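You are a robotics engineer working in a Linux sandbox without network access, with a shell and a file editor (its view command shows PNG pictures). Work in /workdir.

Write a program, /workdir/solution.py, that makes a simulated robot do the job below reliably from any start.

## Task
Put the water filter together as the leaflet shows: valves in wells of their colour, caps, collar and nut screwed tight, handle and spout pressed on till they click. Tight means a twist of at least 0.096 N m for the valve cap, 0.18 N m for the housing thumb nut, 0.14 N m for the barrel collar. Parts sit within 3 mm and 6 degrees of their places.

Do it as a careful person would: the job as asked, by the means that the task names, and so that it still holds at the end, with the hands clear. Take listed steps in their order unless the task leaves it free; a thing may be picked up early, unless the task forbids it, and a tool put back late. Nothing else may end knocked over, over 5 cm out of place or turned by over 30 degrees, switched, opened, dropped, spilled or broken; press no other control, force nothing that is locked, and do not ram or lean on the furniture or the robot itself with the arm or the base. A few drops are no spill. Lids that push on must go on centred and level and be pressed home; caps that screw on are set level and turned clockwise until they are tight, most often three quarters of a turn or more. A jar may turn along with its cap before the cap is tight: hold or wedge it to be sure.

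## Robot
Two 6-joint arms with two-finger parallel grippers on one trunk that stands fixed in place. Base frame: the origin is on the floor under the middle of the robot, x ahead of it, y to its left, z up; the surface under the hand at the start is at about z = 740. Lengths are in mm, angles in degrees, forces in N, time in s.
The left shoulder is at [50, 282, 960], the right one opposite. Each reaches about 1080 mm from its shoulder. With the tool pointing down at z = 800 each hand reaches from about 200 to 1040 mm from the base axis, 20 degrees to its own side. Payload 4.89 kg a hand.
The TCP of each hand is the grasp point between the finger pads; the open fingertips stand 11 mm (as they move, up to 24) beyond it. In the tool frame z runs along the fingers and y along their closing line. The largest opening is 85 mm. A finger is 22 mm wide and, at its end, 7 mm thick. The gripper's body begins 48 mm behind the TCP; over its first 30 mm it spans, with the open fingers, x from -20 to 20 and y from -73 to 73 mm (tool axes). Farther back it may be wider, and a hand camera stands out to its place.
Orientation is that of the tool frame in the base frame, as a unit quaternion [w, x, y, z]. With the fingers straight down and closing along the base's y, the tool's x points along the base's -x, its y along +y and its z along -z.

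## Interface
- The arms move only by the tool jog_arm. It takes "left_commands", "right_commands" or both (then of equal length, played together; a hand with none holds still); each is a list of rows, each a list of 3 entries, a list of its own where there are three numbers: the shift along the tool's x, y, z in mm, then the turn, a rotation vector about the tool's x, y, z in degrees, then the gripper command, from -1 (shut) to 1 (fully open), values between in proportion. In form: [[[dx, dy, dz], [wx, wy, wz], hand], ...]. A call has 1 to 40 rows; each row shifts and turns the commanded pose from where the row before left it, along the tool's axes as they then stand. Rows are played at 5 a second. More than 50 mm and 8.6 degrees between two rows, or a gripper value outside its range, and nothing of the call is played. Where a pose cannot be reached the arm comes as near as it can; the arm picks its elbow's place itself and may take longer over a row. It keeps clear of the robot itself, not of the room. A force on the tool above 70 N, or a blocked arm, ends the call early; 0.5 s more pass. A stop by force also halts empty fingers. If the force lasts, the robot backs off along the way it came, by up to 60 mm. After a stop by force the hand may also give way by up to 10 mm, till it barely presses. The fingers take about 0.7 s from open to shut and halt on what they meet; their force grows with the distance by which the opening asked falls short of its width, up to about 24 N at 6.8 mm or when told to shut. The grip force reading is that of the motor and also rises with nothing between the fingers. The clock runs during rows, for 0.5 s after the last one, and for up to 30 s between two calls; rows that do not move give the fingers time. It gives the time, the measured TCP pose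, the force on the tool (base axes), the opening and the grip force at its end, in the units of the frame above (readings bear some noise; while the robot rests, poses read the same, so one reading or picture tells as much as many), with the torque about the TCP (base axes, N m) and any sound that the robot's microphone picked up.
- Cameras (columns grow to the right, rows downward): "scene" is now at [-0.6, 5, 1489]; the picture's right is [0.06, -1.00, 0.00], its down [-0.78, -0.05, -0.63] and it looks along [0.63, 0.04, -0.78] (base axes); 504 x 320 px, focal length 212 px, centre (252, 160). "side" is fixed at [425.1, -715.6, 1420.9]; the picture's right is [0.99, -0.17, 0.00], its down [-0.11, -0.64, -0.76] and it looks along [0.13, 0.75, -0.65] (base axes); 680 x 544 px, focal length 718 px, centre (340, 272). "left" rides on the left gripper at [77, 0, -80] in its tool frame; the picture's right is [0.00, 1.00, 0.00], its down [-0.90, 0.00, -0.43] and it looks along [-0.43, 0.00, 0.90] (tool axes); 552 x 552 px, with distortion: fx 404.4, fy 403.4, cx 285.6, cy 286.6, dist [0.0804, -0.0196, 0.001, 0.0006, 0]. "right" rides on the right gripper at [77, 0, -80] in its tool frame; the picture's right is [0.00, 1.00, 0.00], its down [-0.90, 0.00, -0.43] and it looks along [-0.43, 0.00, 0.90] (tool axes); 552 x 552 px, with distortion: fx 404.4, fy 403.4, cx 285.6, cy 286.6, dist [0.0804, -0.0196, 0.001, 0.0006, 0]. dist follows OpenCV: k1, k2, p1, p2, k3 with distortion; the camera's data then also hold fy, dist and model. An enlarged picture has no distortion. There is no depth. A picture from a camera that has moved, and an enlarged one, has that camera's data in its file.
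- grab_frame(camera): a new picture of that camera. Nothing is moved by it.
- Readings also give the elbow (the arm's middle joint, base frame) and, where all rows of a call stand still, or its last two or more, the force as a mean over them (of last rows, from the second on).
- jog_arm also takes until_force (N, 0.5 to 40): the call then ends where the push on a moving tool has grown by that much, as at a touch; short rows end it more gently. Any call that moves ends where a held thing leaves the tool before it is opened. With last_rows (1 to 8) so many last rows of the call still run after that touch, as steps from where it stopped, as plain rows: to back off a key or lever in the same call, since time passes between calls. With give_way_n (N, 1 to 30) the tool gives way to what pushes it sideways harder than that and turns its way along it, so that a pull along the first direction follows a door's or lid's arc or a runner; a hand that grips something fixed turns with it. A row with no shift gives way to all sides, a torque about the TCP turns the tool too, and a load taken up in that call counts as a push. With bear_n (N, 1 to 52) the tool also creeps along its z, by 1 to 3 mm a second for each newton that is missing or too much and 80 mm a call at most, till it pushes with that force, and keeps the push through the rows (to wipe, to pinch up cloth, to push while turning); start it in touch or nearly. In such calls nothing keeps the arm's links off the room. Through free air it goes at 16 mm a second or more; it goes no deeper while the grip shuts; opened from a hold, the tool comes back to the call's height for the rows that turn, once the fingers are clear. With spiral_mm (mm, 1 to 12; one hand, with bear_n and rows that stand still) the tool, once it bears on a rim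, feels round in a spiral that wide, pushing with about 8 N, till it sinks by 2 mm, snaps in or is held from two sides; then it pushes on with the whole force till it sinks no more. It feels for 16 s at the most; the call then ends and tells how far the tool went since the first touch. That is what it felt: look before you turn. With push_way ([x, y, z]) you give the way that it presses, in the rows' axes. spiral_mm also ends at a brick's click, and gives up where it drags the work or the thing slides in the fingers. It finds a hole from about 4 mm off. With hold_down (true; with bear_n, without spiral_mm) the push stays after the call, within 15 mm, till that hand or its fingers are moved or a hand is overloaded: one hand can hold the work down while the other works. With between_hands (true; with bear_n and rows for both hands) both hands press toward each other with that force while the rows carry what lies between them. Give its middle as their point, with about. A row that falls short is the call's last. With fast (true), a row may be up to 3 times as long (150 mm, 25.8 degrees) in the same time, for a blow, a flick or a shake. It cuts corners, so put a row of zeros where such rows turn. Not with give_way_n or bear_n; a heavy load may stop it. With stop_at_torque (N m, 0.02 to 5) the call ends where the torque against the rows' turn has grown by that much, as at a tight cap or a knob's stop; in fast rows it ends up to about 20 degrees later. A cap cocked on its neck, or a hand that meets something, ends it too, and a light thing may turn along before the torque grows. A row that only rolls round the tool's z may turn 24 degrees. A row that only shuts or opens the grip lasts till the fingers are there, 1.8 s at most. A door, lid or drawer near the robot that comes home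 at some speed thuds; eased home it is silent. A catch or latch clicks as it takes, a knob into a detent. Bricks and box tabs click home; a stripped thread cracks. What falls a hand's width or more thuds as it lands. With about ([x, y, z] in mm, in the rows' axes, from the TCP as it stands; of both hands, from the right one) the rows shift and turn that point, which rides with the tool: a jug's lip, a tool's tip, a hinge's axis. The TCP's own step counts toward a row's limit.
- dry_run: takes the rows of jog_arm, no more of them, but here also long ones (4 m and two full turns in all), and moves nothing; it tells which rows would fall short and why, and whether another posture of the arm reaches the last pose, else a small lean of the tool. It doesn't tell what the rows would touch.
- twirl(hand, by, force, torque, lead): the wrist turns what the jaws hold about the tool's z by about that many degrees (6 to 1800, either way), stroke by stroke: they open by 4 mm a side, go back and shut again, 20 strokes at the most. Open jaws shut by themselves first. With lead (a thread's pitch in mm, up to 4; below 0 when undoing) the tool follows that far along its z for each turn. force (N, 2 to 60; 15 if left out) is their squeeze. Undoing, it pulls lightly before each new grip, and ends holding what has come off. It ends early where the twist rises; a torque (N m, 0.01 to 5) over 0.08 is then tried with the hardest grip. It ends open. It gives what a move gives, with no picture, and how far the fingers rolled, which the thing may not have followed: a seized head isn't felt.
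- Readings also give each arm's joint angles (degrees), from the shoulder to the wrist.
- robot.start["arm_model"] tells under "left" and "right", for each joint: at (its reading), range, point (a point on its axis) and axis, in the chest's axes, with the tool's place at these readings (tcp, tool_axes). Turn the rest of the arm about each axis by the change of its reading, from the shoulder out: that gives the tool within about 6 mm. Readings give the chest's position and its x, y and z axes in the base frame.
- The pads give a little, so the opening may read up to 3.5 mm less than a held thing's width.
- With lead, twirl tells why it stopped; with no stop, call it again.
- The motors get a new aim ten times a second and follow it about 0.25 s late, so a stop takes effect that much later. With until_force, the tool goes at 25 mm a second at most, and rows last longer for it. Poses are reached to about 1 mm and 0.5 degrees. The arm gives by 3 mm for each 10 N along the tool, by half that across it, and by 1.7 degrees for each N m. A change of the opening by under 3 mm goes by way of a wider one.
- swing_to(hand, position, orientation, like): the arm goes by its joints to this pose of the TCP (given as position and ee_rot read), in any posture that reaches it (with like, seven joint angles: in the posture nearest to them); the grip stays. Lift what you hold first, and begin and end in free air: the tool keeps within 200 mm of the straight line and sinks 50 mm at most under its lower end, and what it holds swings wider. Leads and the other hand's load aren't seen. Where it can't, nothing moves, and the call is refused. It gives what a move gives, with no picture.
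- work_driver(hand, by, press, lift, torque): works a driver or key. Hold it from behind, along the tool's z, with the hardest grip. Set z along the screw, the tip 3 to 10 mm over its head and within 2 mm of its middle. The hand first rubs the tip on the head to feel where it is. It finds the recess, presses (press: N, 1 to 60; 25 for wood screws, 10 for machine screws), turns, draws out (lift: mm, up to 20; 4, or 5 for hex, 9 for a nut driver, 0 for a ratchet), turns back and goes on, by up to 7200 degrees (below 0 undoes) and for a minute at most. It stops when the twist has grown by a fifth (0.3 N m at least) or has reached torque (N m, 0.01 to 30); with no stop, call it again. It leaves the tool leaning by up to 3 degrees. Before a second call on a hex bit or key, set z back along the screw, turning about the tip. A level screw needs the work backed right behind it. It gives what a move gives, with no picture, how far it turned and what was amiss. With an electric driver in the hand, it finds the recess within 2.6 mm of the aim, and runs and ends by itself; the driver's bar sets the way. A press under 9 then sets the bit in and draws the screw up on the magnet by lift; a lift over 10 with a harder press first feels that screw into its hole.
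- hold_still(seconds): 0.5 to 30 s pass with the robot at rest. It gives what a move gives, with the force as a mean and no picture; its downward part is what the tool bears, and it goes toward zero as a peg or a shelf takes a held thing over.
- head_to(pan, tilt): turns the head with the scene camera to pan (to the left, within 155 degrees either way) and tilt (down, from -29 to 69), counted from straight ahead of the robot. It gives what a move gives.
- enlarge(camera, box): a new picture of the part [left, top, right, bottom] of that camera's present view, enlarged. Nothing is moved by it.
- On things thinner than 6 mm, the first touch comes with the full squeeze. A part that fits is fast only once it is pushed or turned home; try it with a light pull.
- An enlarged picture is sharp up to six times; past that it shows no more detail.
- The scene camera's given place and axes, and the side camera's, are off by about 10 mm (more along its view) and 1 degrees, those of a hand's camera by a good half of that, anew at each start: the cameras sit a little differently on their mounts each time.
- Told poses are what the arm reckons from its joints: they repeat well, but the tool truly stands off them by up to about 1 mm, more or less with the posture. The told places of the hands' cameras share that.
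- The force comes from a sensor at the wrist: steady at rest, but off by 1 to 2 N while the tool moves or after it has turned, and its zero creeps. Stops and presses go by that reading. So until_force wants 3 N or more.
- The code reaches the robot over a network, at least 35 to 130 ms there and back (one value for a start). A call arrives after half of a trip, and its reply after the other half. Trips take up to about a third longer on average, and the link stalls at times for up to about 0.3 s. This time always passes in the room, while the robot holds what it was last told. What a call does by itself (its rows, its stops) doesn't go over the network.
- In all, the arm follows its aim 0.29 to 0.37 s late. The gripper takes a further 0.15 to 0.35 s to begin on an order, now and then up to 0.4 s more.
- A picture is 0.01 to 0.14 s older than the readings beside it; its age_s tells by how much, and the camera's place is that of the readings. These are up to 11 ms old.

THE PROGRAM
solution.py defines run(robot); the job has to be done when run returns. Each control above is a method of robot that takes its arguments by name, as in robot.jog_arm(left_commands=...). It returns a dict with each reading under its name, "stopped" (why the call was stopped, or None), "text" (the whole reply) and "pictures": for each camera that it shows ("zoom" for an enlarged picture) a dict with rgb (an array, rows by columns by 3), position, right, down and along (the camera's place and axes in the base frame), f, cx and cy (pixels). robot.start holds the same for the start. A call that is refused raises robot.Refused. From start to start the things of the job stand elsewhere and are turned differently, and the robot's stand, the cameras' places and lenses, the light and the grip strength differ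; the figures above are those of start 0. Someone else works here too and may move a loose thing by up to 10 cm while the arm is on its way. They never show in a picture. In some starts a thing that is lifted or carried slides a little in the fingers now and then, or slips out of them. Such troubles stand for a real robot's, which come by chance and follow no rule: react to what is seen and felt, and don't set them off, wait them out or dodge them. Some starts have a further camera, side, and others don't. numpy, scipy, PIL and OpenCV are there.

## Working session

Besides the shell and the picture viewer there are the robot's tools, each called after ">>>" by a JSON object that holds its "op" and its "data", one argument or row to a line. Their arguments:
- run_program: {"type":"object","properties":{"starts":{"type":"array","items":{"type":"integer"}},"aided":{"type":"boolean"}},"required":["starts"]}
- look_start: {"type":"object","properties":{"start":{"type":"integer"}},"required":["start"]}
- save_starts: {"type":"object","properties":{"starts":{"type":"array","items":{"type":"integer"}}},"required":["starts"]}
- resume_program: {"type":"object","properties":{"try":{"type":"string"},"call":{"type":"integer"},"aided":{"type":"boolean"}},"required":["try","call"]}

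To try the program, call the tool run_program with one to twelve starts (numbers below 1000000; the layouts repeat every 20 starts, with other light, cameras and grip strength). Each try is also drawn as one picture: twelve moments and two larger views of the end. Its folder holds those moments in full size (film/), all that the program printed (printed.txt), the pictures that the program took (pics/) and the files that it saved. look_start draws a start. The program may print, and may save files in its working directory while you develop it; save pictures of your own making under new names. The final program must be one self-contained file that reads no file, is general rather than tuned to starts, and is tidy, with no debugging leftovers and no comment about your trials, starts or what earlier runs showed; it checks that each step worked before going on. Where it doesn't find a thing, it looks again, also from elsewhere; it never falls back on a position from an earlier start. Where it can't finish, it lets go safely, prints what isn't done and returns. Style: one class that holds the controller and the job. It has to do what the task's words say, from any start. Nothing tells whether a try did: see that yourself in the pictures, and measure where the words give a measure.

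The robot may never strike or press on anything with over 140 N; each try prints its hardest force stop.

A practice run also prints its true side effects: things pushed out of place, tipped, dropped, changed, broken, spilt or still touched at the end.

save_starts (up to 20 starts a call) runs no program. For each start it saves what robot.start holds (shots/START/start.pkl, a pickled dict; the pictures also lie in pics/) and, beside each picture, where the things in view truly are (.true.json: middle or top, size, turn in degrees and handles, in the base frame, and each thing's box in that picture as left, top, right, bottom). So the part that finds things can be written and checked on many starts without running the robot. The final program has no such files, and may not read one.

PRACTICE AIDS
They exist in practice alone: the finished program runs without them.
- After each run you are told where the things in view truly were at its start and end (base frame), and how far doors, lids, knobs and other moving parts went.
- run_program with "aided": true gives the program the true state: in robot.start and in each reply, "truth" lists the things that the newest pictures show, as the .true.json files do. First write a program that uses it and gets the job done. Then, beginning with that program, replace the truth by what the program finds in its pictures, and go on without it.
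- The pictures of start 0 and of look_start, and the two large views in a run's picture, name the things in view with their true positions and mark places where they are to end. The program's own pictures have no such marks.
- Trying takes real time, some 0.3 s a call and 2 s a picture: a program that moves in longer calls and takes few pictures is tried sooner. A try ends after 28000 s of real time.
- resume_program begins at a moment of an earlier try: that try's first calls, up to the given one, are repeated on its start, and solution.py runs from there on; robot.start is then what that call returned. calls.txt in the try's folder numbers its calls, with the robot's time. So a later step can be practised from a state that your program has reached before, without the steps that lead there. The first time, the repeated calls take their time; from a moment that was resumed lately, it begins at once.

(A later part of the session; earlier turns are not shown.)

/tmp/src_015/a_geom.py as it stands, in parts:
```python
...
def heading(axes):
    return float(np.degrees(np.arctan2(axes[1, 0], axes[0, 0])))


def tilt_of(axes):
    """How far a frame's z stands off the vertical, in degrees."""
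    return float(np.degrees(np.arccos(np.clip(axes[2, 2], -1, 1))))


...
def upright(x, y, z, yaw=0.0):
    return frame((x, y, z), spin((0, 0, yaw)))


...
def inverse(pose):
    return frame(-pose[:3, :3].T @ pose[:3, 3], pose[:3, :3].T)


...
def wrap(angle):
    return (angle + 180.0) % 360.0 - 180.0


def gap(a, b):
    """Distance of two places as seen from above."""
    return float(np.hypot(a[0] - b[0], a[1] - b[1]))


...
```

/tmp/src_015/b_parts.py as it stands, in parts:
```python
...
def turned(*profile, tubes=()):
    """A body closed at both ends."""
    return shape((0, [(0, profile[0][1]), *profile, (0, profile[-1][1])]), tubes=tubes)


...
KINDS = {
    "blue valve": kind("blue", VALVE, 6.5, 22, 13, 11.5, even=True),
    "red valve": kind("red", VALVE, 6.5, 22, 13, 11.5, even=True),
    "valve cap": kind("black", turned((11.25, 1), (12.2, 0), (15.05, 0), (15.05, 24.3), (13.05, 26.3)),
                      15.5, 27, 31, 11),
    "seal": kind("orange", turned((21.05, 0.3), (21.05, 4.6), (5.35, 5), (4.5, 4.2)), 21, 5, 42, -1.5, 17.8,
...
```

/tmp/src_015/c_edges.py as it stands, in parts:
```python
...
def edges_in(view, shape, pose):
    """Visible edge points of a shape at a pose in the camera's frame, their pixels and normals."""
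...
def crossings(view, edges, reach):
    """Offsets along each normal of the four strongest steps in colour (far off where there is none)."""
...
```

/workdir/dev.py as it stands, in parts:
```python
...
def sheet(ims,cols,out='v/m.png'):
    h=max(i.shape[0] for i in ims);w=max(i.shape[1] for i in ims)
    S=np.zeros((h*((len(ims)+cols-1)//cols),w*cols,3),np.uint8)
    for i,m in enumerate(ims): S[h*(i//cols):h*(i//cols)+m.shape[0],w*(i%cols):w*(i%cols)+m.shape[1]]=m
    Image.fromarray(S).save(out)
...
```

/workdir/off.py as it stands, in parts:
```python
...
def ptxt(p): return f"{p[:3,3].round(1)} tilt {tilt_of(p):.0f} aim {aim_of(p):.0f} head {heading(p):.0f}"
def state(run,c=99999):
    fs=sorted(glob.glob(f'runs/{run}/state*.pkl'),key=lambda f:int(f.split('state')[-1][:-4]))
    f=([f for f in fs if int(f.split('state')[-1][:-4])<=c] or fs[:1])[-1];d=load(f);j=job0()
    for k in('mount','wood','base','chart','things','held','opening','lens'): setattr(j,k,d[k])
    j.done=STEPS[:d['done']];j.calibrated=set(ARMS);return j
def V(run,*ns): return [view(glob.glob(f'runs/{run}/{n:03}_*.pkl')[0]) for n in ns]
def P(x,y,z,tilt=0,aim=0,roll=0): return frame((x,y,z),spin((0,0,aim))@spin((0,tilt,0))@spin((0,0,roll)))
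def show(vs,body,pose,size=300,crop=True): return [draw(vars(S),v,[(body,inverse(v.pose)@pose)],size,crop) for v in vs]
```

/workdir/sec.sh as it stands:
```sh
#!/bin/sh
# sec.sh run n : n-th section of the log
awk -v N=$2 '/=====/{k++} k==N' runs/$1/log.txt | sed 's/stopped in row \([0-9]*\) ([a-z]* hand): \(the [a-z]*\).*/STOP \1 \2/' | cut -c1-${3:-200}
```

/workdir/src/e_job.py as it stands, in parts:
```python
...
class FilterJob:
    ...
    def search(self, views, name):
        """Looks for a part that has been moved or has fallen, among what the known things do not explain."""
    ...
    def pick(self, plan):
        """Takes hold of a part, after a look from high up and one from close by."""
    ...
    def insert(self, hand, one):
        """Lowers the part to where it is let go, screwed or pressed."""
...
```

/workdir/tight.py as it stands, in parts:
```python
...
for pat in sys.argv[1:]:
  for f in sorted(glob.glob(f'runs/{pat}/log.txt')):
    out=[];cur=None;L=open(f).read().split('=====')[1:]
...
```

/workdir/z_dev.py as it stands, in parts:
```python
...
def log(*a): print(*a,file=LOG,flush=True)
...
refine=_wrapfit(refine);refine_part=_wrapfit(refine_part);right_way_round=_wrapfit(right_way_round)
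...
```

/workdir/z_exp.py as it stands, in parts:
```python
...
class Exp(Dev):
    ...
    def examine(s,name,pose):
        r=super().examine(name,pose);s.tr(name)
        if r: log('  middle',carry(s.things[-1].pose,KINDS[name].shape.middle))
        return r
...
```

>>> {"op": "run_program", "data": {
  "starts": [0,1,2,3,4,5,6,7],
  "aided": true
}}

```text
start 0: the program ran to its end; ended at 1063 s after 433 calls; force stops 0; side effects: none; picture: runs/017_start0/film.png
truly, at the start (base frame, mm): filter base middle [616.0, -50.0, 801.0], turned -89.0 degrees; red valve middle [523.0, 103.0, 751.0], turned -133.0 degrees; blue valve middle [749.0, -7.0, 751.0], turned -108.0 degrees; seal middle [507.0, -141.0, 760.0], turned -123.0 degrees; seal middle [469.0, -200.0, 760.0], turned -123.0 degrees; carbon core middle [743.0, -52.0, 775.0], turned 64.0 degrees; ceramic element middle [713.0, -148.0, 775.0], turned -143.0 degrees; filter housing middle [466.0, -294.0, 782.0], turned -79.0 degrees; piston middle [701.0, 170.0, 806.0], turned -65.0 degrees; valve cap middle [457.0, 319.0, 753.0], turned -60.0 degrees; valve cap middle [518.0, 15.0, 753.0], turned 80.0 degrees; housing thumb nut middle [602.0, -247.0, 747.0], turned -63.0 degrees; barrel collar middle [569.0, 232.0, 748.0], turned -54.0 degrees; pump handle middle [426.0, 93.0, 756.0], turned -54.0 degrees; spout middle [636.0, -321.0, 771.0], turned -77.0 degrees; piston stand middle [701.0, 170.0, 752.0], turned -65.0 degrees
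truly, at the end (base frame, mm): filter base middle [616.0, -50.0, 801.0], turned -89.0 degrees; red valve middle [523.0, 103.0, 751.0], turned -133.0 degrees; blue valve middle [749.0, -7.0, 751.0], turned -108.0 degrees; seal middle [489.0, -125.0, 755.0], turned -129.0 degrees; seal middle [469.0, -200.0, 760.0], turned -123.0 degrees; carbon core middle [743.0, -52.0, 775.0], turned 64.0 degrees; ceramic element middle [713.0, -148.0, 775.0], turned -143.0 degrees; filter housing middle [489.0, -360.0, 782.0], turned -23.0 degrees; piston middle [701.0, 170.0, 806.0], turned -65.0 degrees; valve cap middle [457.0, 319.0, 753.0], turned -60.0 degrees; valve cap middle [650.0, -321.0, 753.0], turned 52.0 degrees; housing thumb nut middle [773.0, -360.0, 747.0], turned 104.0 degrees; barrel collar middle [569.0, 232.0, 748.0], turned -54.0 degrees; pump handle middle [685.0, -13.0, 756.0], turned 83.0 degrees; spout middle [597.0, -440.0, 771.0], turned -180.0 degrees
['filter housing ok', 'housing thumb nut ok', 'spout ok', 'valve cap ok', 'pump handle FAILED']

start 1: the program ran to its end; ended at 1179 s after 501 calls; force stops 0; side effects: none; picture: runs/017_start1/film.png
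truly, at the start (base frame, mm): filter base middle [514.0, -76.0, 801.0], turned 81.0 degrees; red valve middle [646.0, 231.0, 751.0], turned 40.0 degrees; blue valve middle [424.0, -47.0, 751.0], turned -117.0 degrees; seal middle [368.0, -149.0, 760.0], turned -74.0 degrees; seal middle [388.0, -217.0, 760.0], turned -74.0 degrees; carbon core middle [322.0, -295.0, 775.0], turned 98.0 degrees; ceramic element middle [433.0, -298.0, 775.0], turned -92.0 degrees; filter housing middle [611.0, -312.0, 782.0], turned 149.0 degrees; piston middle [577.0, 242.0, 806.0], turned -107.0 degrees; valve cap middle [390.0, 233.0, 753.0], turned 167.0 degrees; valve cap middle [383.0, 299.0, 753.0], turned 67.0 degrees; housing thumb nut middle [376.0, -318.0, 747.0], turned 4.0 degrees; barrel collar middle [536.0, 379.0, 748.0], turned 119.0 degrees; pump handle middle [377.0, 108.0, 756.0], turned 38.0 degrees; spout middle [523.0, 160.0, 771.0], turned 31.0 degrees; piston stand middle [577.0, 242.0, 752.0], turned -107.0 degrees
truly, at the end (base frame, mm): filter base middle [514.0, -76.0, 801.0], turned 81.0 degrees; red valve middle [646.0, 231.0, 751.0], turned 40.0 degrees; blue valve middle [713.0, -410.0, 751.0], turned -157.0 degrees; seal middle [650.0, -162.0, 742.0], turned -46.0 degrees; seal middle [388.0, -216.0, 760.0], turned -74.0 degrees; carbon core middle [531.0, -440.0, 775.0], turned 7.0 degrees; ceramic element middle [433.0, -298.0, 775.0], turned -92.0 degrees; filter housing middle [611.0, -312.0, 782.0], turned 149.0 degrees; piston middle [770.0, -280.0, 796.0], turned -118.0 degrees; valve cap middle [390.0, 233.0, 753.0], turned 167.0 degrees; valve cap middle [383.0, 299.0, 753.0], turned 67.0 degrees; housing thumb nut middle [376.0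, -318.0, 747.0], turned 4.0 degrees; barrel collar middle [651.0, -41.0, 748.0], turned -73.0 degrees; pump handle middle [366.0, 109.0, 756.0], turned 33.0 degrees; spout middle [523.0, 160.0, 771.0], turned 31.0 degrees
['seal ok', 'piston ok', 'barrel collar ok', 'blue valve FAILED', 'carbon core ok']

start 2: the program ran to its end; ended at 1296 s after 547 calls; force stops 1, the hardest at 70 N; side effects: none; picture: runs/017_start2/film.png
truly, at the start (base frame, mm): filter base middle [604.0, -5.0, 801.0], turned -92.0 degrees; red valve middle [395.0, 415.0, 751.0], turned 118.0 degrees; blue valve middle [434.0, 261.0, 751.0], turned -3.0 degrees; seal middle [397.0, -51.0, 760.0], turned -70.0 degrees; seal middle [421.0, -117.0, 760.0], turned -70.0 degrees; carbon core middle [515.0, -259.0, 775.0], turned -14.0 degrees; ceramic element middle [508.0, -170.0, 775.0], turned -157.0 degrees; filter housing middle [380.0, -347.0, 782.0], turned -158.0 degrees; piston middle [702.0, 172.0, 806.0], turned -76.0 degrees; valve cap middle [490.0, 203.0, 753.0], turned 0.0 degrees; valve cap middle [596.0, 184.0, 753.0], turned 3.0 degrees; housing thumb nut middle [427.0, -207.0, 747.0], turned -172.0 degrees; barrel collar middle [415.0, 319.0, 748.0], turned 162.0 degrees; pump handle middle [639.0, 261.0, 756.0], turned 128.0 degrees; spout middle [417.0, -271.0, 771.0], turned 41.0 degrees; piston stand middle [702.0, 172.0, 752.0], turned -76.0 degrees
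truly, at the end (base frame, mm): filter base middle [604.0, -5.0, 801.0], turned -92.0 degrees; red valve middle [395.0, 415.0, 751.0], turned 118.0 degrees; blue valve middle [434.0, 261.0, 751.0], turned -3.0 degrees; seal middle [397.0, -50.0, 760.0], turned -70.0 degrees; seal middle [420.0, -115.0, 760.0], turned -71.0 degrees; carbon core middle [515.0, -259.0, 775.0], turned -14.0 degrees; ceramic element middle [810.0, -240.0, 775.0], turned -165.0 degrees; filter housing middle [611.0, -401.0, 782.0], turned -130.0 degrees; piston middle [702.0, 172.0, 806.0], turned -76.0 degrees; valve cap middle [489.0, 159.0, 753.0], turned 92.0 degrees; valve cap middle [596.0, 184.0, 753.0], turned 3.0 degrees; housing thumb nut middle [692.0, -280.0, 747.0], turned 102.0 degrees; barrel collar middle [415.0, 319.0, 748.0], turned 162.0 degrees; pump handle middle [639.0, 261.0, 756.0], turned 128.0 degrees; spout middle [437.0, -360.0, 771.0], turned -179.0 degrees
['ceramic element ok', 'filter housing ok', 'housing thumb nut ok', 'spout ok', 'valve cap ok']

start 3: the program ran to its end; ended at 1191 s after 496 calls; force stops 0; side effects: none; picture: runs/017_start3/film.png
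truly, at the start (base frame, mm): filter base middle [646.0, -6.0, 801.0], turned 76.0 degrees; red valve middle [825.0, -47.0, 751.0], turned 91.0 degrees; blue valve middle [650.0, 179.0, 751.0], turned 78.0 degrees; seal middle [522.0, -89.0, 760.0], turned -90.0 degrees; seal middle [522.0, -159.0, 760.0], turned -90.0 degrees; carbon core middle [476.0, -234.0, 775.0], turned 107.0 degrees; ceramic element middle [615.0, -347.0, 775.0], turned -77.0 degrees; filter housing middle [797.0, -291.0, 782.0], turned 26.0 degrees; piston middle [783.0, 205.0, 806.0], turned -78.0 degrees; valve cap middle [680.0, 327.0, 753.0], turned 75.0 degrees; valve cap middle [875.0, 338.0, 753.0], turned 156.0 degrees; housing thumb nut middle [764.0, -125.0, 747.0], turned 26.0 degrees; barrel collar middle [503.0, 80.0, 748.0], turned 78.0 degrees; pump handle middle [499.0, 316.0, 756.0], turned -34.0 degrees; spout middle [512.0, 201.0, 771.0], turned 170.0 degrees; seal rest middle [522.0, -124.0, 753.0], turned -90.0 degrees
truly, at the end (base frame, mm): filter base middle [646.0, -6.0, 801.0], turned 76.0 degrees; red valve middle [825.0, -47.0, 751.0], turned 91.0 degrees; blue valve middle [770.0, 40.0, 751.0], turned -157.0 degrees; seal middle [704.0, -238.0, 742.0], turned -118.0 degrees; seal middle [530.0, 359.0, 742.0], turned -20.0 degrees; carbon core middle [476.0, -234.0, 775.0], turned 107.0 degrees; ceramic element middle [615.0, -347.0, 775.0], turned -77.0 degrees; filter housing middle [797.0, -291.0, 782.0], turned 26.0 degrees; piston middle [730.0, 441.0, 796.0], turned 99.0 degrees; valve cap middle [680.0, 327.0, 753.0], turned 75.0 degrees; valve cap middle [875.0, 338.0, 753.0], turned 156.0 degrees; housing thumb nut middle [764.0, -125.0, 747.0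], turned 26.0 degrees; barrel collar middle [608.0, 481.0, 748.0], turned 65.0 degrees; pump handle middle [598.0, 230.0, 756.0], turned 95.0 degrees; spout middle [506.0, 201.0, 771.0], turned 167.0 degrees
['pump handle FAILED', 'seal ok', 'piston ok', 'barrel collar ok', 'blue valve ok']

start 4: the program ran to its end; ended at 961 s after 399 calls; force stops 0; side effects: none; picture: runs/017_start4/film.png
truly, at the start (base frame, mm): filter base middle [590.0, 94.0, 801.0], turned -83.0 degrees; red valve middle [325.0, 111.0, 751.0], turned 133.0 degrees; blue valve middle [431.0, 73.0, 751.0], turned 38.0 degrees; seal middle [384.0, -37.0, 760.0], turned -94.0 degrees; seal middle [379.0, -107.0, 760.0], turned -94.0 degrees; carbon core middle [560.0, -123.0, 775.0], turned -114.0 degrees; ceramic element middle [632.0, -154.0, 775.0], turned -144.0 degrees; filter housing middle [460.0, -140.0, 782.0], turned -90.0 degrees; piston middle [606.0, 348.0, 806.0], turned -126.0 degrees; valve cap middle [385.0, 259.0, 753.0], turned -139.0 degrees; valve cap middle [324.0, 172.0, 753.0], turned 40.0 degrees; housing thumb nut middle [497.0, 93.0, 747.0], turned 70.0 degrees; barrel collar middle [402.0, 418.0, 748.0], turned 92.0 degrees; pump handle middle [504.0, 475.0, 756.0], turned 30.0 degrees; spout middle [387.0, -234.0, 771.0], turned 49.0 degrees; piston stand middle [606.0, 348.0, 752.0], turned -126.0 degrees
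truly, at the end (base frame, mm): filter base middle [590.0, 94.0, 801.0], turned -83.0 degrees; red valve middle [325.0, 111.0, 751.0], turned 133.0 degrees; blue valve middle [431.0, 73.0, 751.0], turned 38.0 degrees; seal middle [384.0, -37.0, 760.0], turned -94.0 degrees; seal middle [379.0, -107.0, 760.0], turned -94.0 degrees; carbon core middle [528.0, -239.0, 775.0], turned -94.0 degrees; ceramic element middle [611.0, -160.0, 775.0], turned -175.0 degrees; filter housing middle [770.0, 400.0, 782.0], turned -52.0 degrees; piston middle [606.0, 348.0, 806.0], turned -126.0 degrees; valve cap middle [385.0, 259.0, 753.0], turned -139.0 degrees; valve cap middle [324.0, 172.0, 753.0], turned 40.0 degrees; housing thumb nut middle [490.0, -159.0, 747.0], turned 148.0 degrees; barrel collar middle [402.0, 418.0, 748.0], turned 92.0 degrees; pump handle middle [504.0, 475.0, 756.0], turned 30.0 degrees; spout middle [639.0, -277.0, 771.0], turned 166.0 degrees; piston stand middle [606.0, 348.0, 752.0], turned -126.0 degrees
['carbon core ok', 'ceramic element ok', 'filter housing ok', 'housing thumb nut ok', 'spout ok']

start 5: the program ran to its end; ended at 890 s after 402 calls; force stops 0; side effects: pump knob on the floor; picture: runs/017_start5/film.png
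truly, at the start (base frame, mm): filter base middle [444.0, 46.0, 801.0], turned -87.0 degrees; red valve middle [357.0, -200.0, 751.0], turned 3.0 degrees; blue valve middle [244.0, -2.0, 751.0], turned 39.0 degrees; seal middle [319.0, -28.0, 760.0], turned -90.0 degrees; seal middle [319.0, -98.0, 760.0], turned -90.0 degrees; carbon core middle [597.0, 66.0, 775.0], turned -124.0 degrees; ceramic element middle [568.0, -265.0, 775.0], turned -2.0 degrees; filter housing middle [543.0, 149.0, 782.0], turned 145.0 degrees; piston middle [524.0, 323.0, 806.0], turned -60.0 degrees; valve cap middle [606.0, 249.0, 753.0], turned -124.0 degrees; valve cap middle [272.0, 164.0, 753.0], turned 107.0 degrees; housing thumb nut middle [348.0, 189.0, 747.0], turned -72.0 degrees; barrel collar middle [423.0, 489.0, 748.0], turned -106.0 degrees; pump handle middle [313.0, 266.0, 756.0], turned 156.0 degrees; spout middle [413.0, 272.0, 771.0], turned 151.0 degrees; leaflet middle [769.0, -1.0, 873.0], turned -90.0 degrees
truly, at the end (base frame, mm): filter base middle [444.0, 46.0, 801.0], turned -87.0 degrees; red valve middle [357.0, -200.0, 751.0], turned 3.0 degrees; blue valve middle [244.0, -2.0, 751.0], turned 39.0 degrees; seal middle [326.0, -29.0, 765.0], turned -92.0 degrees; seal middle [331.0, -321.0, 742.0], turned -120.0 degrees; carbon core middle [597.0, 66.0, 775.0], turned -124.0 degrees; ceramic element middle [568.0, -265.0, 775.0], turned -2.0 degrees; filter housing middle [543.0, 149.0, 782.0], turned 145.0 degrees; piston middle [691.0, 360.0, 796.0], turned -113.0 degrees; valve cap middle [570.0, -120.0, 753.0], turned -127.0 degrees; valve cap middle [437.0, -248.0, 753.0], turned 73.0 degrees; housing thumb nut middle [349.0, 190.0, 747.0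], turned -70.0 degrees; barrel collar middle [371.0, 440.0, 748.0], turned -177.0 degrees; pump handle middle [-81.0, 383.0, 21.0], turned 118.0 degrees; spout middle [413.0, 272.0, 771.0], turned 151.0 degrees; piston stand middle [524.0, 324.0, 752.0], turned -60.0 degrees
['valve cap ok', 'pump handle FAILED', 'seal ok', 'piston ok', 'barrel collar ok']

start 6: the program ran to its end; ended at 854 s after 374 calls; force stops 0; side effects: none; picture: runs/017_start6/film.png
truly, at the start (base frame, mm): filter base middle [591.0, 81.0, 801.0], turned -65.0 degrees; red valve middle [370.0, 243.0, 751.0], turned 79.0 degrees; blue valve middle [366.0, 188.0, 751.0], turned -17.0 degrees; seal middle [439.0, 3.0, 760.0], turned -90.0 degrees; seal middle [440.0, -67.0, 760.0], turned -90.0 degrees; carbon core middle [419.0, 161.0, 775.0], turned -21.0 degrees; ceramic element middle [358.0, 54.0, 775.0], turned -11.0 degrees; filter housing middle [527.0, -303.0, 782.0], turned 96.0 degrees; piston middle [568.0, 308.0, 806.0], turned -59.0 degrees; valve cap middle [630.0, 389.0, 753.0], turned -86.0 degrees; valve cap middle [568.0, 431.0, 753.0], turned 74.0 degrees; housing thumb nut middle [374.0, -185.0, 747.0], turned 89.0 degrees; barrel collar middle [481.0, 477.0, 748.0], turned 41.0 degrees; pump handle middle [608.0, 528.0, 756.0], turned -178.0 degrees; spout middle [349.0, -66.0, 771.0], turned -22.0 degrees; seal rest middle [439.0, -32.0, 753.0], turned -90.0 degrees
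truly, at the end (base frame, mm): filter base middle [591.0, 81.0, 801.0], turned -65.0 degrees; red valve middle [370.0, 243.0, 751.0], turned 79.0 degrees; blue valve middle [652.0, -200.0, 751.0], turned 8.0 degrees; seal middle [439.0, 3.0, 760.0], turned -90.0 degrees; seal middle [440.0, -67.0, 760.0], turned -90.0 degrees; carbon core middle [494.0, -264.0, 751.0], turned -87.0 degrees; ceramic element middle [730.0, -121.0, 775.0], turned -80.0 degrees; filter housing middle [691.0, 160.0, 782.0], turned 76.0 degrees; piston middle [568.0, 308.0, 806.0], turned -59.0 degrees; valve cap middle [630.0, 389.0, 753.0], turned -86.0 degrees; valve cap middle [568.0, 431.0, 753.0], turned 74.0 degrees; housing thumb nut middle [574.0, -160.0, 747.0], turned 12.0 degrees; barrel collar middle [481.0, 477.0, 748.0], turned 41.0 degrees; pump handle middle [608.0, 528.0, 756.0], turned -178.0 degrees; spout middle [349.0, -66.0, 771.0], turned -22.0 degrees; piston stand middle [568.0, 308.0, 752.0], turned -59.0 degrees
['blue valve ok', 'carbon core ok', 'ceramic element ok', 'filter housing ok', 'housing thumb nut ok']

start 7: the program ran to its end; ended at 1499 s after 602 calls; force stops 0; side effects: pump seal1 on the floor; picture: runs/017_start7/film.png
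truly, at the start (base frame, mm): filter base middle [431.0, 70.0, 801.0], turned -91.0 degrees; red valve middle [257.0, 105.0, 751.0], turned 161.0 degrees; blue valve middle [467.0, 352.0, 751.0], turned -151.0 degrees; seal middle [329.0, -46.0, 760.0], turned -85.0 degrees; seal middle [336.0, -115.0, 760.0], turned -85.0 degrees; carbon core middle [503.0, 195.0, 775.0], turned -23.0 degrees; ceramic element middle [498.0, -166.0, 775.0], turned 161.0 degrees; filter housing middle [578.0, -2.0, 782.0], turned 13.0 degrees; piston middle [505.0, 275.0, 806.0], turned -96.0 degrees; valve cap middle [364.0, 382.0, 753.0], turned -10.0 degrees; valve cap middle [408.0, 269.0, 753.0], turned -110.0 degrees; housing thumb nut middle [250.0, -182.0, 747.0], turned -68.0 degrees; barrel collar middle [315.0, 296.0, 748.0], turned -81.0 degrees; pump handle middle [605.0, 310.0, 756.0], turned 98.0 degrees; spout middle [328.0, 139.0, 771.0], turned 110.0 degrees; leaflet middle [728.0, 2.0, 873.0], turned -89.0 degrees
truly, at the end (base frame, mm): filter base middle [431.0, 70.0, 801.0], turned -91.0 degrees; red valve middle [257.0, 105.0, 751.0], turned 161.0 degrees; blue valve middle [467.0, 352.0, 751.0], turned -151.0 degrees; seal middle [340.0, -559.0, 21.0], turned 105.0 degrees; seal middle [493.0, -320.0, 742.0], turned -111.0 degrees; carbon core middle [498.0, 190.0, 775.0], turned -8.0 degrees; ceramic element middle [498.0, -166.0, 775.0], turned 161.0 degrees; filter housing middle [578.0, -2.0, 782.0], turned 13.0 degrees; piston middle [649.0, 360.0, 796.0], turned -111.0 degrees; valve cap middle [370.0, -241.0, 753.0], turned 87.0 degrees; valve cap middle [408.0, 269.0, 753.0], turned -110.0 degrees; housing thumb nut middle [250.0, -182.0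, 747.0], turned -68.0 degrees; barrel collar middle [315.0, 296.0, 748.0], turned -81.0 degrees; pump handle middle [584.0, 122.0, 756.0], turned -76.0 degrees; spout middle [393.0, -92.0, 749.0], turned 4.0 degrees; piston stand middle [505.0, 275.0, 752.0], turned -96.0 degrees
['spout FAILED', 'valve cap ok', 'pump handle FAILED', 'seal ok', 'piston ok']
```

```bash
cd /workdir; cat > st.sh <<'E'
#!/bin/sh
# st.sh run section
echo "## $1"; awk -v N=$2 '/=====/{k++} k==N' runs/$1/log.txt | grep -E "=====|MISHAP|plan |examine|TRUTH sweep|HELD|on site\? \[|leant|Error|RESULT" | sed 's/fit examine.*\] m/ m/' | cut -c1-140
E
chmod +x st.sh; ./st.sh 017_start0 5 | head -20; ./st.sh 017_start3 1 | head -16; ./st.sh 017_start7 3 | head -16
```

```text
## 017_start0
===== pump handle barrel
plan left pump handle [426.8  93.1 740. ] tilt 0 aim -94 head 0 cost 7.0 open 58 lean 0 w 42
MISHAP the pump handle slipped out of the fingers
TRUTH sweep {(685.0, -12.0, 756.0, 83.0, 180)}
examine pump handle [684.5 -12.7 772. ] tilt 178 aim 31 head 180
   m 0.50 sh 1.00
examined True [684.3 -12.3 773. ] tilt 180 aim 139 head 180
plan right pump handle [684.3 -12.3 773. ] tilt 180 aim 139 head 180 cost 30.2 open 38 lean 40 w 22
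MISHAP the pump handle is no longer where it was
TRUTH sweep {(685.0, -12.0, 756.0, 83.0, 180)}
examine pump handle [684.4 -12.6 771.3] tilt 179 aim 72 head 180
   m 0.51 sh 1.00
examined True [683.7 -12.2 773. ] tilt 180 aim -29 head 180
plan left pump handle [683.7 -12.2 773. ] tilt 180 aim -29 head 180 cost 30.3 open 38 lean 50 w 22
MISHAP the fingers did not get hold of the pump handle
TRUTH sweep {(685.0, -13.0, 756.0, 83.0, 180)}
examine pump handle [685.  -12.5 771.3] tilt 178 aim 15 head 180
   m 0.52 sh 1.00
examined True [684.1 -12.7 773. ] tilt 180 aim 29 head 180
## 017_start3
===== pump handle barrel
TRUTH sweep {(499.0, 316.0, 756.0, -34.0, 0)}
plan left pump handle [498.3 314.9 740. ] tilt 0 aim -177 head -0 cost 7.5 open 58 lean 0 w 42
MISHAP the pump handle slipped out of the fingers
TRUTH sweep {(597.0, 229.0, 756.0, 96.0, 180)}
examine blue valve [673.1 154.8 746.7] tilt 89 aim 141 head 143
   m 0.67 sh 1.00
examined True [674.2 155.5 746.4] tilt 90 aim 142 head -141
examine pump handle [597.7 228.5 771.9] tilt 179 aim -6 head 180
   m 0.50 sh 1.00
examined True [597.6 229.4 773. ] tilt 180 aim -145 head 180
examine spout [520.5 198.4 739.7] tilt 2 aim 166 head 166
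   m 0.86 sh 1.00
examined True [519.5 197.9 740. ] tilt 0 aim 47 head 167
plan left pump handle [597.6 229.4 773. ] tilt 180 aim -145 head 180 cost 27.0 open 38 lean 40 w 22
## 017_start7
===== pump handle barrel
plan left pump handle [605.4 310.1 740. ] tilt 0 aim 136 head -0 cost 5.6 open 58 lean 0 w 42
MISHAP the pump handle slipped out of the fingers
TRUTH sweep {(585.0, 122.0, 756.0, -75.0, 180)}
examine carbon core [498.4 189.9 739.1] tilt 0 aim -157 head 0
   m 0.83 sh 1.00
examined True [498.4 190.1 740. ] tilt 0 aim 175 head 0
examine pump handle [585.5 121.9 771.7] tilt 180 aim 170 head 180
   m 0.48 sh 1.00
examined True [585.2 122.  773. ] tilt 180 aim -107 head 180
plan left pump handle [585.2 122.  773. ] tilt 180 aim -107 head 180 cost 25.6 open 38 lean 40 w 22
MISHAP the fingers did not get hold of the pump handle
TRUTH sweep {(584.0, 122.0, 756.0, -75.0, 180)}
examine pump handle [585.  122.6 772.8] tilt 179 aim -66 head -180
   m 0.51 sh 1.00
```

```bash
cd /workdir && ./sec.sh 017_start7 3 170 | grep -A12 "open 38" | head -13; cat > /tmp/t9.py <<'E'
import sys;sys.path.insert(0,'/workdir')
from off import *
import re
run='017_start7';L=open(f'runs/{run}/log.txt').read().split('=====')[3]
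a=L.index('examine pump');ns=[int(x) for x in re.findall(r'pic (\d+)',L[a:])[:6]];print(ns)
vs=V(run,*ns);pose=P(585.2,122,773,180)
ims=show(vs,KINDS['pump handle'].shape,pose,330)
sheet(ims[:4]+ims[5:]+[(255*(cv2.resize(vs[5].rgb,(330,330))/255)**.75).astype(np.uint8)],3)
E
python /tmp/t9.py
```

```text
plan left pump handle [585.2 122.  773. ] tilt 180 aim -107 head 180 cost 25.6 open 38 lean 40 w 22
#315 760.5 l move<travel<pick 14 [583.1 128.7 955.4]  F [1.1, -1.0, -0.5] T [0.0, 0.18, -0.06] w 85.1 0.1 j6 -72.7 
  pic 129 pick
  fit check_scene [ 0.84 -1.76  0.   -0.   -0.    0.  ] m 0.80 sh 1.00
#317 762.3 l move<pick<pick 5 [584.  129.7 823. ]  F [1.2, -0.9, -0.5] T [-0.02, 0.21, -0.07] w 38.1 0.0 j6 -72.9 
  pic 130 pick
  fit pick [ 0.16  0.06 -0.    0.   -0.    0.02] m 0.28 sh 1.00
#319 765.2 l move<pick<pick 10 [583.4 129.4 785.5]  F [0.2, 0.5, 0.2] T [-0.01, 0.0, -0.04] w 38.1 0.0 j6 -72.9 
#320 766.7 l grip<pick<pick 1 [583.5 129.5 785.7]  F [0.5, 0.0, 0.8] T [0.04, 0.01, -0.05] w 25.9 35.8 j6 -73.6 
MISHAP the fingers did not get hold of the pump handle
#321 768.0 l grip<let_go<back_out 1 [583.5 129.5 785.7]  F [0.2, 0.2, 0.1] T [-0.01, 0.03, -0.05] w 39.7 0.0 j6 -73.6 
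#322 770.7 l move<let_go<back_out 10 [576.6 157.3 965.2]  F [-0.1, 0.0, -0.4] T [-0.04, -0.01, -0.03] w 39.7 0.1 j6 -77.8 
--- survey
[125, 126, 127, 128, 129, 130]
```

View /workdir/v/m.png

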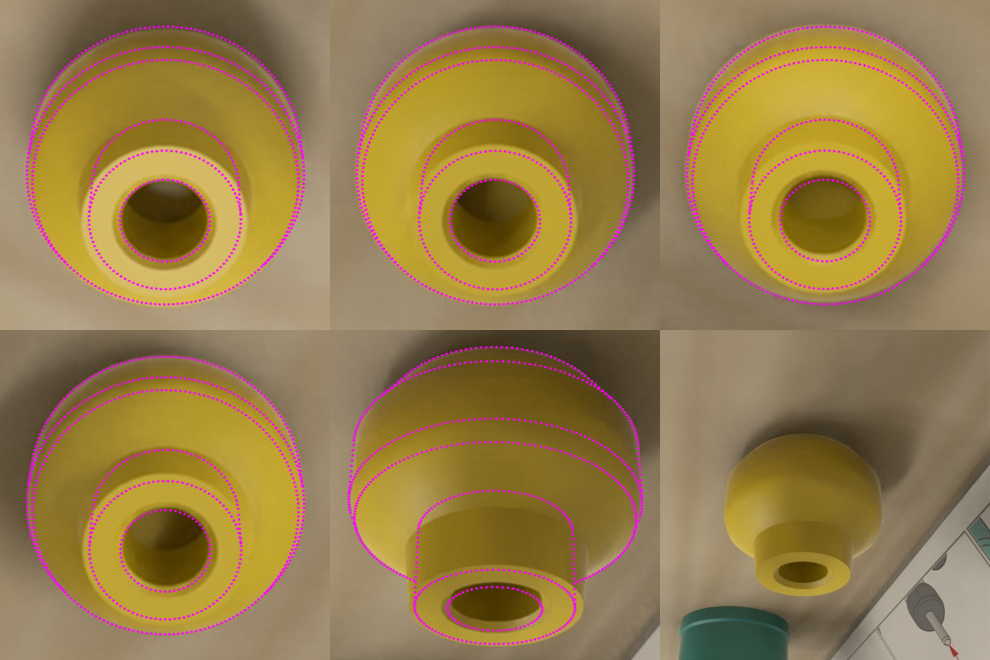

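```bash
cd /workdir && cat > pf.py <<'E'
from off import *
import re
def pfit(groups,prof,p0,lee,tubes=()):
    """groups: [(views,pose)]; brute coordinate descent on profile parameters with poses refitted"""
    p=np.array(p0,float);poses=[g[1] for g in groups]
    def score(p):
        b=turned(*prof(p),tubes=tubes);s=0
        for (vs,_),pose in zip(groups,poses):
            for v in vs:
                e=edges_in(v,b,inverse(v.pose)@pose)
                if len(e.points)>8:
                    pl,pw=crossings(v,e,5);s+=(pw/(1+(pl/1.2)**2)).max(1).mean()
        return s
    for it in range(3):
        poses=[refine(g[0],turned(*prof(p),tubes=tubes),q,(2,2,0 if tilt_of(q)>170 or tilt_of(q)<5 else 1,*(3*[0 if tilt_of(q)>170 or tilt_of(q)<5 else 2]))).pose for g,q in zip(groups,poses)]
        for i in range(len(p)):
            c=[p+np.eye(len(p))[i]*d for d in np.linspace(-1,1,15)*lee[i]/(1+it)];p=max(c,key=score)
    print(p,[round(refine(g[0],turned(*prof(p),tubes=tubes),q,(1,1,0,0,0,0)).match,2) for g,q in zip(groups,poses)]);return p,poses
def examined(pat,name=None):
    """(run,name,views,pose) of each successful examination"""
    for f in sorted(glob.glob(f'runs/{pat}/log.txt')):
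        for m in re.finditer(r'^examine ([a-z ]+) \[(.*?)^examined (\w+) ?(.*?)$',open(f).read(),re.S|re.M):
            if m.group(3)=='True' and name in(None,m.group(1)):
                x=[float(a) for a in re.findall(r'-?\d+\.?\d*(?:e[+-]\d+)?',m.group(4))];q=P(*x[:5])
                r=min(range(0,360),key=lambda r:abs(wrap(heading(q@upright(0,0,0,r))-x[5])))
                yield f.split('/')[1],m.group(1),[int(n) for n in re.findall(r'pic (\d+)',m.group(2))],q@upright(0,0,0,r)
E
cat > /tmp/t9.py <<'E'
import sys;sys.path.insert(0,'/workdir')
from pf import *
E=list(examined('01[457]_*','pump handle'));seen={};G=[]
for r,n,ns,q in E:
    if r not in seen: seen[r]=1;G.append((V(r,*ns),q));print(r,ptxt(q))
prof=lambda p:[(p[0],0),(p[1],0),(p[1],p[2]),(p[3],p[4]),(21,15.8),(21,25),(17,31.1)]
p,poses=pfit(G,prof,[7.1,12.3,9.7,20,13],[.7,.7,1.5,1,1])
E
python /tmp/t9.py; python - <<'E'
import re,glob,collections
D=collections.defaultdict(list)
for f in sorted(glob.glob('/workdir/runs/017_*/log.txt')):
    s=open(f).read()
    for m in re.finditer(r'^plan \w+ ([a-z ]+) \[.*?tilt (\d+).*?lean (\d+) w ([\d.]+)\n(.*?)(?=^plan|^=====|\Z)',s,re.S|re.M):
        if int(m.group(2))>12:
            a=re.search(r'fit pick .*? m ([\d.]+)',m.group(5));b=re.search(r'grip<pick.*? w ([\d.]+)',m.group(5))
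            D[m.group(1)].append(f"{m.group(2)}:{a and a.group(1)}:{b and round(float(b.group(1))-float(m.group(4)),1)}")
for k,v in D.items(): print(k,*v)
E
```

```text
014_start14 [ 611.3 -110.1  748.5] tilt 56 aim -61 head -72
014_start6 [690.4 145.4 739.4] tilt 0 aim 0 head 0
015_start203 [471.7 267.8 740. ] tilt 0 aim 0 head -0
017_start0 [684.3 -12.3 773. ] tilt 180 aim 139 head 180
017_start1 [366.7 109.1 740. ] tilt 0 aim 0 head 0
017_start3 [597.6 229.4 773. ] tilt 180 aim -145 head 180
017_start7 [585.2 122.  773. ] tilt 180 aim -107 head -180
[ 7.53 12.   11.13 20.26 13.38] [0.4, 0.59, 0.61, 0.51, 0.41, 0.41, 0.66]
filter housing 90:0.46:1.0 90:0.42:0.1 90:0.60:0.1
pump handle 180:0.19:None 180:0.39:4.5 180:0.30:3.9 180:0.30:3.9 180:0.22:None 180:0.31:3.6 180:0.28:3.9 180:0.32:3.3 180:0.36:3.9
piston 94:0.53:0.1 95:0.73:0.0 94:0.61:-0.5 90:0.77:None 85:0.13:None 90:0.60:-0.5
barrel collar 180:0.41:0.5 90:0.72:0.5
blue valve 90:0.74:-0.1 90:0.66:0.1 91:0.56:-0.1 93:0.44:-0.1 90:0.65:-0.1
carbon core 90:0.77:0.2 90:0.82:-0.3
ceramic element 90:0.60:-1.5 90:0.57:-0.4 89:0.48:-1.5
spout 91:0.56:-0.6 91:0.62:-0.6 91:0.58:-0.6 85:0.66:0.3 87:0.70:0.6 91:0.65:1.1
valve cap 90:0.39:0.6 88:0.37:0.2 90:0.51:0.4
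seal 22:0.64:-0.1
```

```bash
cd /workdir && ./st.sh 017_start1 4 | grep -v "^   m" | head -22; ./st.sh 017_start7 1 | grep -v "^   m"| head -22; grep -B2 "70\|leant\|force on" runs/017_start2/log.txt | grep -i -B2 "stopped.*force" | grep -v "push" | cut -c1-260 | head
```

```text
## 017_start1
===== blue valve blue well
plan right blue valve [424.  -46.9 740. ] tilt 0 aim -166 head -0 cost 5.9 open 29 lean 0 w 13
MISHAP the blue valve slipped out of the fingers
TRUTH sweep {(594.0, -48.0, 747.0, -163.0, 90)}
examine blue valve [590.5 -37.2 745.7] tilt 90 aim -72 head 108
examined True [590.6 -37.3 746.4] tilt 90 aim -73 head -76
plan right blue valve [590.6 -37.3 746.4] tilt 90 aim -73 head -76 cost 17.5 open 29 lean 40 w 12.9
MISHAP the right hand did not get to its place (out of reach)
RESULT blue valve FAILED
## 017_start7
===== spout nipple
TRUTH sweep {(328.0, 139.0, 771.0, 110.0, 0)}
plan left spout [333.3 125.7 740. ] tilt 0 aim -83 head 110 cost 7.2 open 39 lean 0 w 23
MISHAP the spout slipped out of the fingers
TRUTH sweep {(373.0, -70.0, 752.0, -39.0, 86)}
examine spout [ 637.5 -195.   740.4] tilt 2 aim -33 head 91
examined False 
examine spout [381.7 -36.3 753.4] tilt 85 aim -128 head -40
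examined True [381.8 -36.5 751.4] tilt 85 aim -129 head -39
plan right spout [381.8 -36.5 751.4] tilt 85 aim -129 head -39 cost 49.4 open 30 lean 40 w 22.1
MISHAP the spout slipped out of the fingers
TRUTH sweep {(377.0, -82.0, 752.0, -28.0, 87)}
examine spout [378.  -48.5 757.9] tilt 83 aim -116 head -27
examined True [379.7 -47.6 751.4] tilt 87 aim -118 head -28
plan right spout [379.7 -47.6 751.4] tilt 87 aim -118 head -28 cost 36.4 open 38 lean 10 w 22.1
MISHAP the spout slipped out of the fingers
TRUTH sweep {(393.0, -83.0, 748.0, 5.0, 92)}
examine seal [327.4 -47.7 765.8] tilt 178 aim 124 head -180
examined True [327.  -48.  757.3] tilt 0 aim -118 head 0
examine spout [377.1 -54.  753.3] tilt 91 aim -83 head 7
examined True [377.3 -53.3 752.5] tilt 91 aim -85 head 5
TRUTH sweep {(382.0, -483.0, 1040.0, -162.0, 34), (629.0, -414.0, 1043.0, -160.0, 41), (372.0, -415.0, 1049.0, -157.0, 52), (372.0, -135.0, 1048.0, -156.0, 52), (383.0, -483.0, 1040.0, -162.0, 34), (628.0, -135.0, 1044.0, -160.0, 41)}
#113 257.3 r move<travel<set_aside 24 [ 648.5 -279.2  829. ] L[202.1  52.2  -1.7] F [0.8, 0.0, -1.1] T [-0.01, 0.08, 0.01] w 40.5 28.4 j6 0.5 
#114 258.3 r sink<set_aside<survey 13 [ 647.8 -279.   828.5] L[202.   51.5  -2.2] F [0.3, 0.0, -0.7] T [-0.02, 0.04, 0.0] w 40.5 28.3 j6 0.5 stopped in row 2 (right hand): the force on the tool changed by as much as was asked; the commanded pose now lies on th
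--
#171 396.9 r move<fetch 5 [ 692.  -278.6  792.6] L[204.8  21.5  19.5] F [-0.1, 0.0, -0.8] T [0.01, -0.05, -0.03] w 40.5 28.3 j6 0.1 
#172 401.1 r move<travel<set_aside 11 [ 810.3 -280.6  840.4] L[199.2 221.1  -0.7] F [0.0, 1.8, -4.2] T [-0.18, -0.32, -0.2] w 40.5 28.4 j6 0.4 
#173 403.7 r sink<set_aside<fetch 14 [ 810.3 -280.8  815.9] L[199.5 220.9 -25.2] F [0.3, -0.4, 0.3] T [0.06, 0.01, 0.05] w 40.5 28.7 j6 0.4 stopped in row 10 (right hand): the force on the tool changed by as much as was asked; the commanded pose now lies on th
--
TRUTH HELD [([602.0, -77.0, 907.0], -116.0, 0)]
#186 431.3 r move<travel<set_aside 18 [ 809.8 -241.2  830.3] L[158.9 213.9  -0.4] F [-0.3, -0.7, -0.3] T [0.06, -0.06, 0.01] w 40.5 28.8 j6 3.4 
```

```bash
cd /workdir && ./sec.sh 017_start1 4 330 | grep -B3 -A3 "out of reach" | cut -c1-330 | head -8; cat runs/017_start1/prints.txt | tail -5 | cut -c1-200; echo; grep -n "stopped" runs/017_start2/log.txt | grep -v "as much as was asked\|left the tool" | cut -c1-330;  ./sec.sh 017_start7 1 150 | grep -A9 "^plan right" | grep "grip<\|move<fetch\|set_aside\|MISHAP"; tail -5 runs/017_start7/prints.txt >/dev/null; head -5 runs/017_start7/prints.txt
```

```text
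#406 968.3 r sink<set_aside<fetch 13 [ 730.8 -399.7  765.8] L[-307.1 -247.1  -25.8] F [0.0, -0.3, 0.5] T [0.02, -0.01, -0.03] w 12.8 20.5 j6 -21.5 STOP 9 the force
#407 969.6 r grip<let_go<set_aside 1 [ 730.8 -399.7  765.8]  F [-0.1, -0.2, 0.0] T [0.0, -0.01, -0.02] w 26.8 0.0 j6 -21.5 
#408 972.0 r move<let_go<set_aside 11 [ 759.9 -382.   941.8]  F [0.2, -0.3, -0.5] T [0.04, 0.07, -0.07] w 26.8 0.0 j6 -20.7 
MISHAP the right hand did not get to its place (out of reach)
#409 972.9 r grip<let_go<back_out 1 [ 760.  -381.9  941.9]  F [-0.2, -0.2, 0.0] T [0.01, -0.03, -0.02] w 26.8 0.1 j6 -20.7 
#410 973.8 r move<let_go<back_out 4 [ 759.6 -381.8  942.7]  F [0.1, -0.2, -0.8] T [-0.03, 0.11, -0.04] w 26.8 0.0 j6 -20.7 
#411 974.7 r grip<let_go<back_out 1 [ 759.6 -381.8  942.7]  F [-0.3, -0.3, -0.9] T [-0.02, 0.09, -0.04] w 26.8 0.1 j6 -20.7 
blue valve: the right hand did not get to its place (out of reach)
blue valve: the right hand did not get to its place (out of reach)
The hands could not be cleared: the right hand did not get to its place (out of reach)
carbon core: the carbon core slipped out of the fingers
done 0 1178.9

327:#253 611.0 r move<travel<set_aside 16 [ 650.5 -280.5  848.1] L[203.   54.6   6.7] F [0.7, -0.2, 0.5] T [0.05, 0.03, 0.0] w 13.6 3.0 j6 0.4 stops so far: 1, the hardest at 70 N | stopped in row 16 (right hand): the force on the tool passed its limit at 70 N (the readings are from after the stop); the commanded pose is now the
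#96 222.2 r grip<pick<pick 1 [379.5 -44.7 785.4]  F [-1.8, 0.4, 3.8] T [-0.11, 0.08, -0.03] w 22.4 35.8 j6 51.7 
#97 223.4 r move<fetch 5 [380.4 -44.7 794. ] L[-26.9 -45.7  -6. ] F [0.4, -0.1, 0.0] T [0.01, 0.03, 0.02] w 0.0 29.3 j6 51.5 STOP 4 the held
MISHAP the spout slipped out of the fingers
#139 323.2 r grip<pick<pick 1 [359.3 -46.8 780.2]  F [-1.2, 0.4, 2.3] T [-0.1, 0.03, -0.08] w 22.7 36.2 j6 67.9 
#140 324.5 r move<fetch 5 [359.2 -47.1 787.5] L[-15.9 -49.2  -7.3] F [0.2, -0.2, -0.1] T [0.03, 0.02, 0.0] w 0.0 28.4 j6 67.6 STOP 4 the held
MISHAP the spout slipped out of the fingers
#190 458.9 r grip<pick<pick 1 [364.6 -66.9 780.5]  F [-0.5, -0.2, 2.5] T [-0.06, -0.03, -0.03] w 23.2 35.2 j6 29.4 
#191 460.2 r move<fetch 5 [364.4 -67.2 793. ] L[ -9.8 -52.4  -1.1] F [0.3, -0.1, 0.1] T [0.01, 0.03, -0.01] w 0.0 29.4 j6 29.3 STOP 4 the held
MISHAP the spout slipped out of the fingers
spout: the spout slipped out of the fingers
spout: the spout slipped out of the fingers
spout: the spout slipped out of the fingers
spout: the spout slipped out of the fingers
valve cap: the valve cap slipped out of the fingers
```

```bash
cd /workdir && sed -n 308,330p runs/017_start2/log.txt | grep -v "pic \|check_scene\|stock" | cut -c1-175; cat > /tmp/t9.py <<'E'
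import sys;sys.path.insert(0,'/workdir')
from pf import *
j=state('017_start2',250);print([(t.name,t.pose[:3,3].round()) for t in j.things if gap(t.pose[:3,3],(650,-280))<230], j.chart.edge)
E
python /tmp/t9.py; grep -n " 6[01][0-9]\.[0-9]" runs/017_start2/calls.txt | cut -c1-150 | tail -8; ls runs/017_start2/film
```

```text
#239 582.0 r move<travel<set_aside 16 [ 450.2 -399.4  832.5] L[ 329.1 -155.3   -0.1] F [0.2, -1.6, 2.9] T [0.11, -0.37, -0.16] w 52.0 29.1 j6 -7.1 
#240 584.5 r sink<set_aside<fetch 14 [ 450.1 -399.7  808.4] L[ 329.4 -155.3  -24.3] F [0.5, 0.3, 0.2] T [-0.01, 0.01, 0.03] w 52.0 28.6 j6 -7.1 stopped in row 9 (right hand): 
#241 585.8 r grip<let_go<set_aside 1 [ 450.1 -399.7  808.4]  F [0.3, 0.1, -0.3] T [-0.01, 0.07, 0.0] w 66.3 0.1 j6 -7.1 
#242 588.3 r move<let_go<set_aside 9 [ 484.2 -399.9  964.8]  F [0.1, 0.1, -0.2] T [0.0, 0.03, -0.04] w 66.3 0.0 j6 -6.7 
plan right filter housing [ 436.  -400.1  740. ] tilt 0 aim 124 head 180 cost 6.4 open 68 lean 0 w 52
#243 590.4 r move<travel<pick 6 [ 436.4 -399.8  955.6]  F [0.9, 1.3, -1.9] T [-0.15, 0.15, -0.04] w 85.3 0.0 j6 1.9 
#245 592.1 r move<pick<pick 4 [ 435.8 -400.5  868.4]  F [0.5, 1.5, -2.4] T [-0.19, 0.06, -0.04] w 68.3 0.1 j6 2.4 
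  fit pick [-0.69  0.8  -0.   -0.   -0.    0.06] m 0.60 sh 1.00
#247 595.6 r move<pick<pick 13 [ 435.8 -399.6  815.3]  F [-0.3, 0.2, 0.6] T [-0.04, -0.02, 0.02] w 68.3 0.1 j6 2.3 
#248 597.5 r grip<pick<pick 1 [ 435.8 -399.6  815.4]  F [0.0, 0.3, 0.2] T [-0.04, 0.02, 0.02] w 52.4 28.6 j6 2.3 
#249 599.2 r move<fetch 5 [ 435.5 -399.4  839.9] L[ 328.  -156.5   -1.5] F [0.0, 0.1, -1.2] T [-0.03, 0.01, 0.0] w 52.4 28.4 j6 2.3 
#250 604.4 r move<travel<offer 22 [ 47.08  12.91 219.9 ] L[-16.9  12.3 118.5] F [-1.2, -0.3, -0.3] T [0.04, -0.2, 0.01] w 52.4 28.8 j6 -27.2 
  hold [-0.11 -0.15  0.  ] [ 0.  0. -0.]
  fit offer [ 0.3   0.05 -0.    0.    0.   -0.  ] m 0.89 sh 0.79
#252 605.9 r move<offer<offer 3 [ 63.3    1.11 207.1 ] L[  0.1   0.7 105.7] F [-0.9, -0.7, -0.2] T [0.11, -0.14, 0.02] w 52.4 28.2 j6 -27.9 
TRUTH HELD [([603.0, -75.0, 913.0], -55.0, 0)]
#253 611.0 r move<travel<set_aside 16 [ 650.5 -280.5  848.1] L[203.   54.6   6.7] F [0.7, -0.2, 0.5] T [0.05, 0.03, 0.0] w 13.6 3.0 j6 0.4 stops so far: 1, the hardest at 70 N
MISHAP the filter housing slipped out of the fingers
#254 611.9 r grip<let_go<back_out 1 [ 650.1 -280.9  846.7]  F [-0.7, -1.0, 4.3] T [0.08, -0.02, 0.02] w 27.5 0.0 j6 0.4 stops so far: 1, the hardest at 70 N
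#255 614.0 r move<let_go<back_out 7 [ 649.9 -280.6  964.1]  F [-0.1, -0.2, -0.1] T [0.02, -0.02, 0.0] w 27.2 0.0 j6 0.4 stops so far: 1, the hardest at 70 N
[('carbon core', array([ 516., -259.,  740.])), ('ceramic element', array([ 810., -241.,  740.])), ('filter housing', array([ 506., -164.,  767.]))] 1029.0
251:251 604.5 s enlarge
252:252 605.9 s jog_arm
253:253 611.0 s jog_arm
254:254 611.9 s jog_arm
255:255 614.0 s jog_arm
256:256 617.1 s jog_arm
257:257 619.4 s jog_arm
258:258 619.5 s grab_frame
00_0s.png
01_36s.png
02_66s.png
03_126s.png
04_181s.png
05_271s.png
06_356s.png
07_532s.png
08_679s.png
09_969s.png
10_1133s.png
11_1296s.png
```

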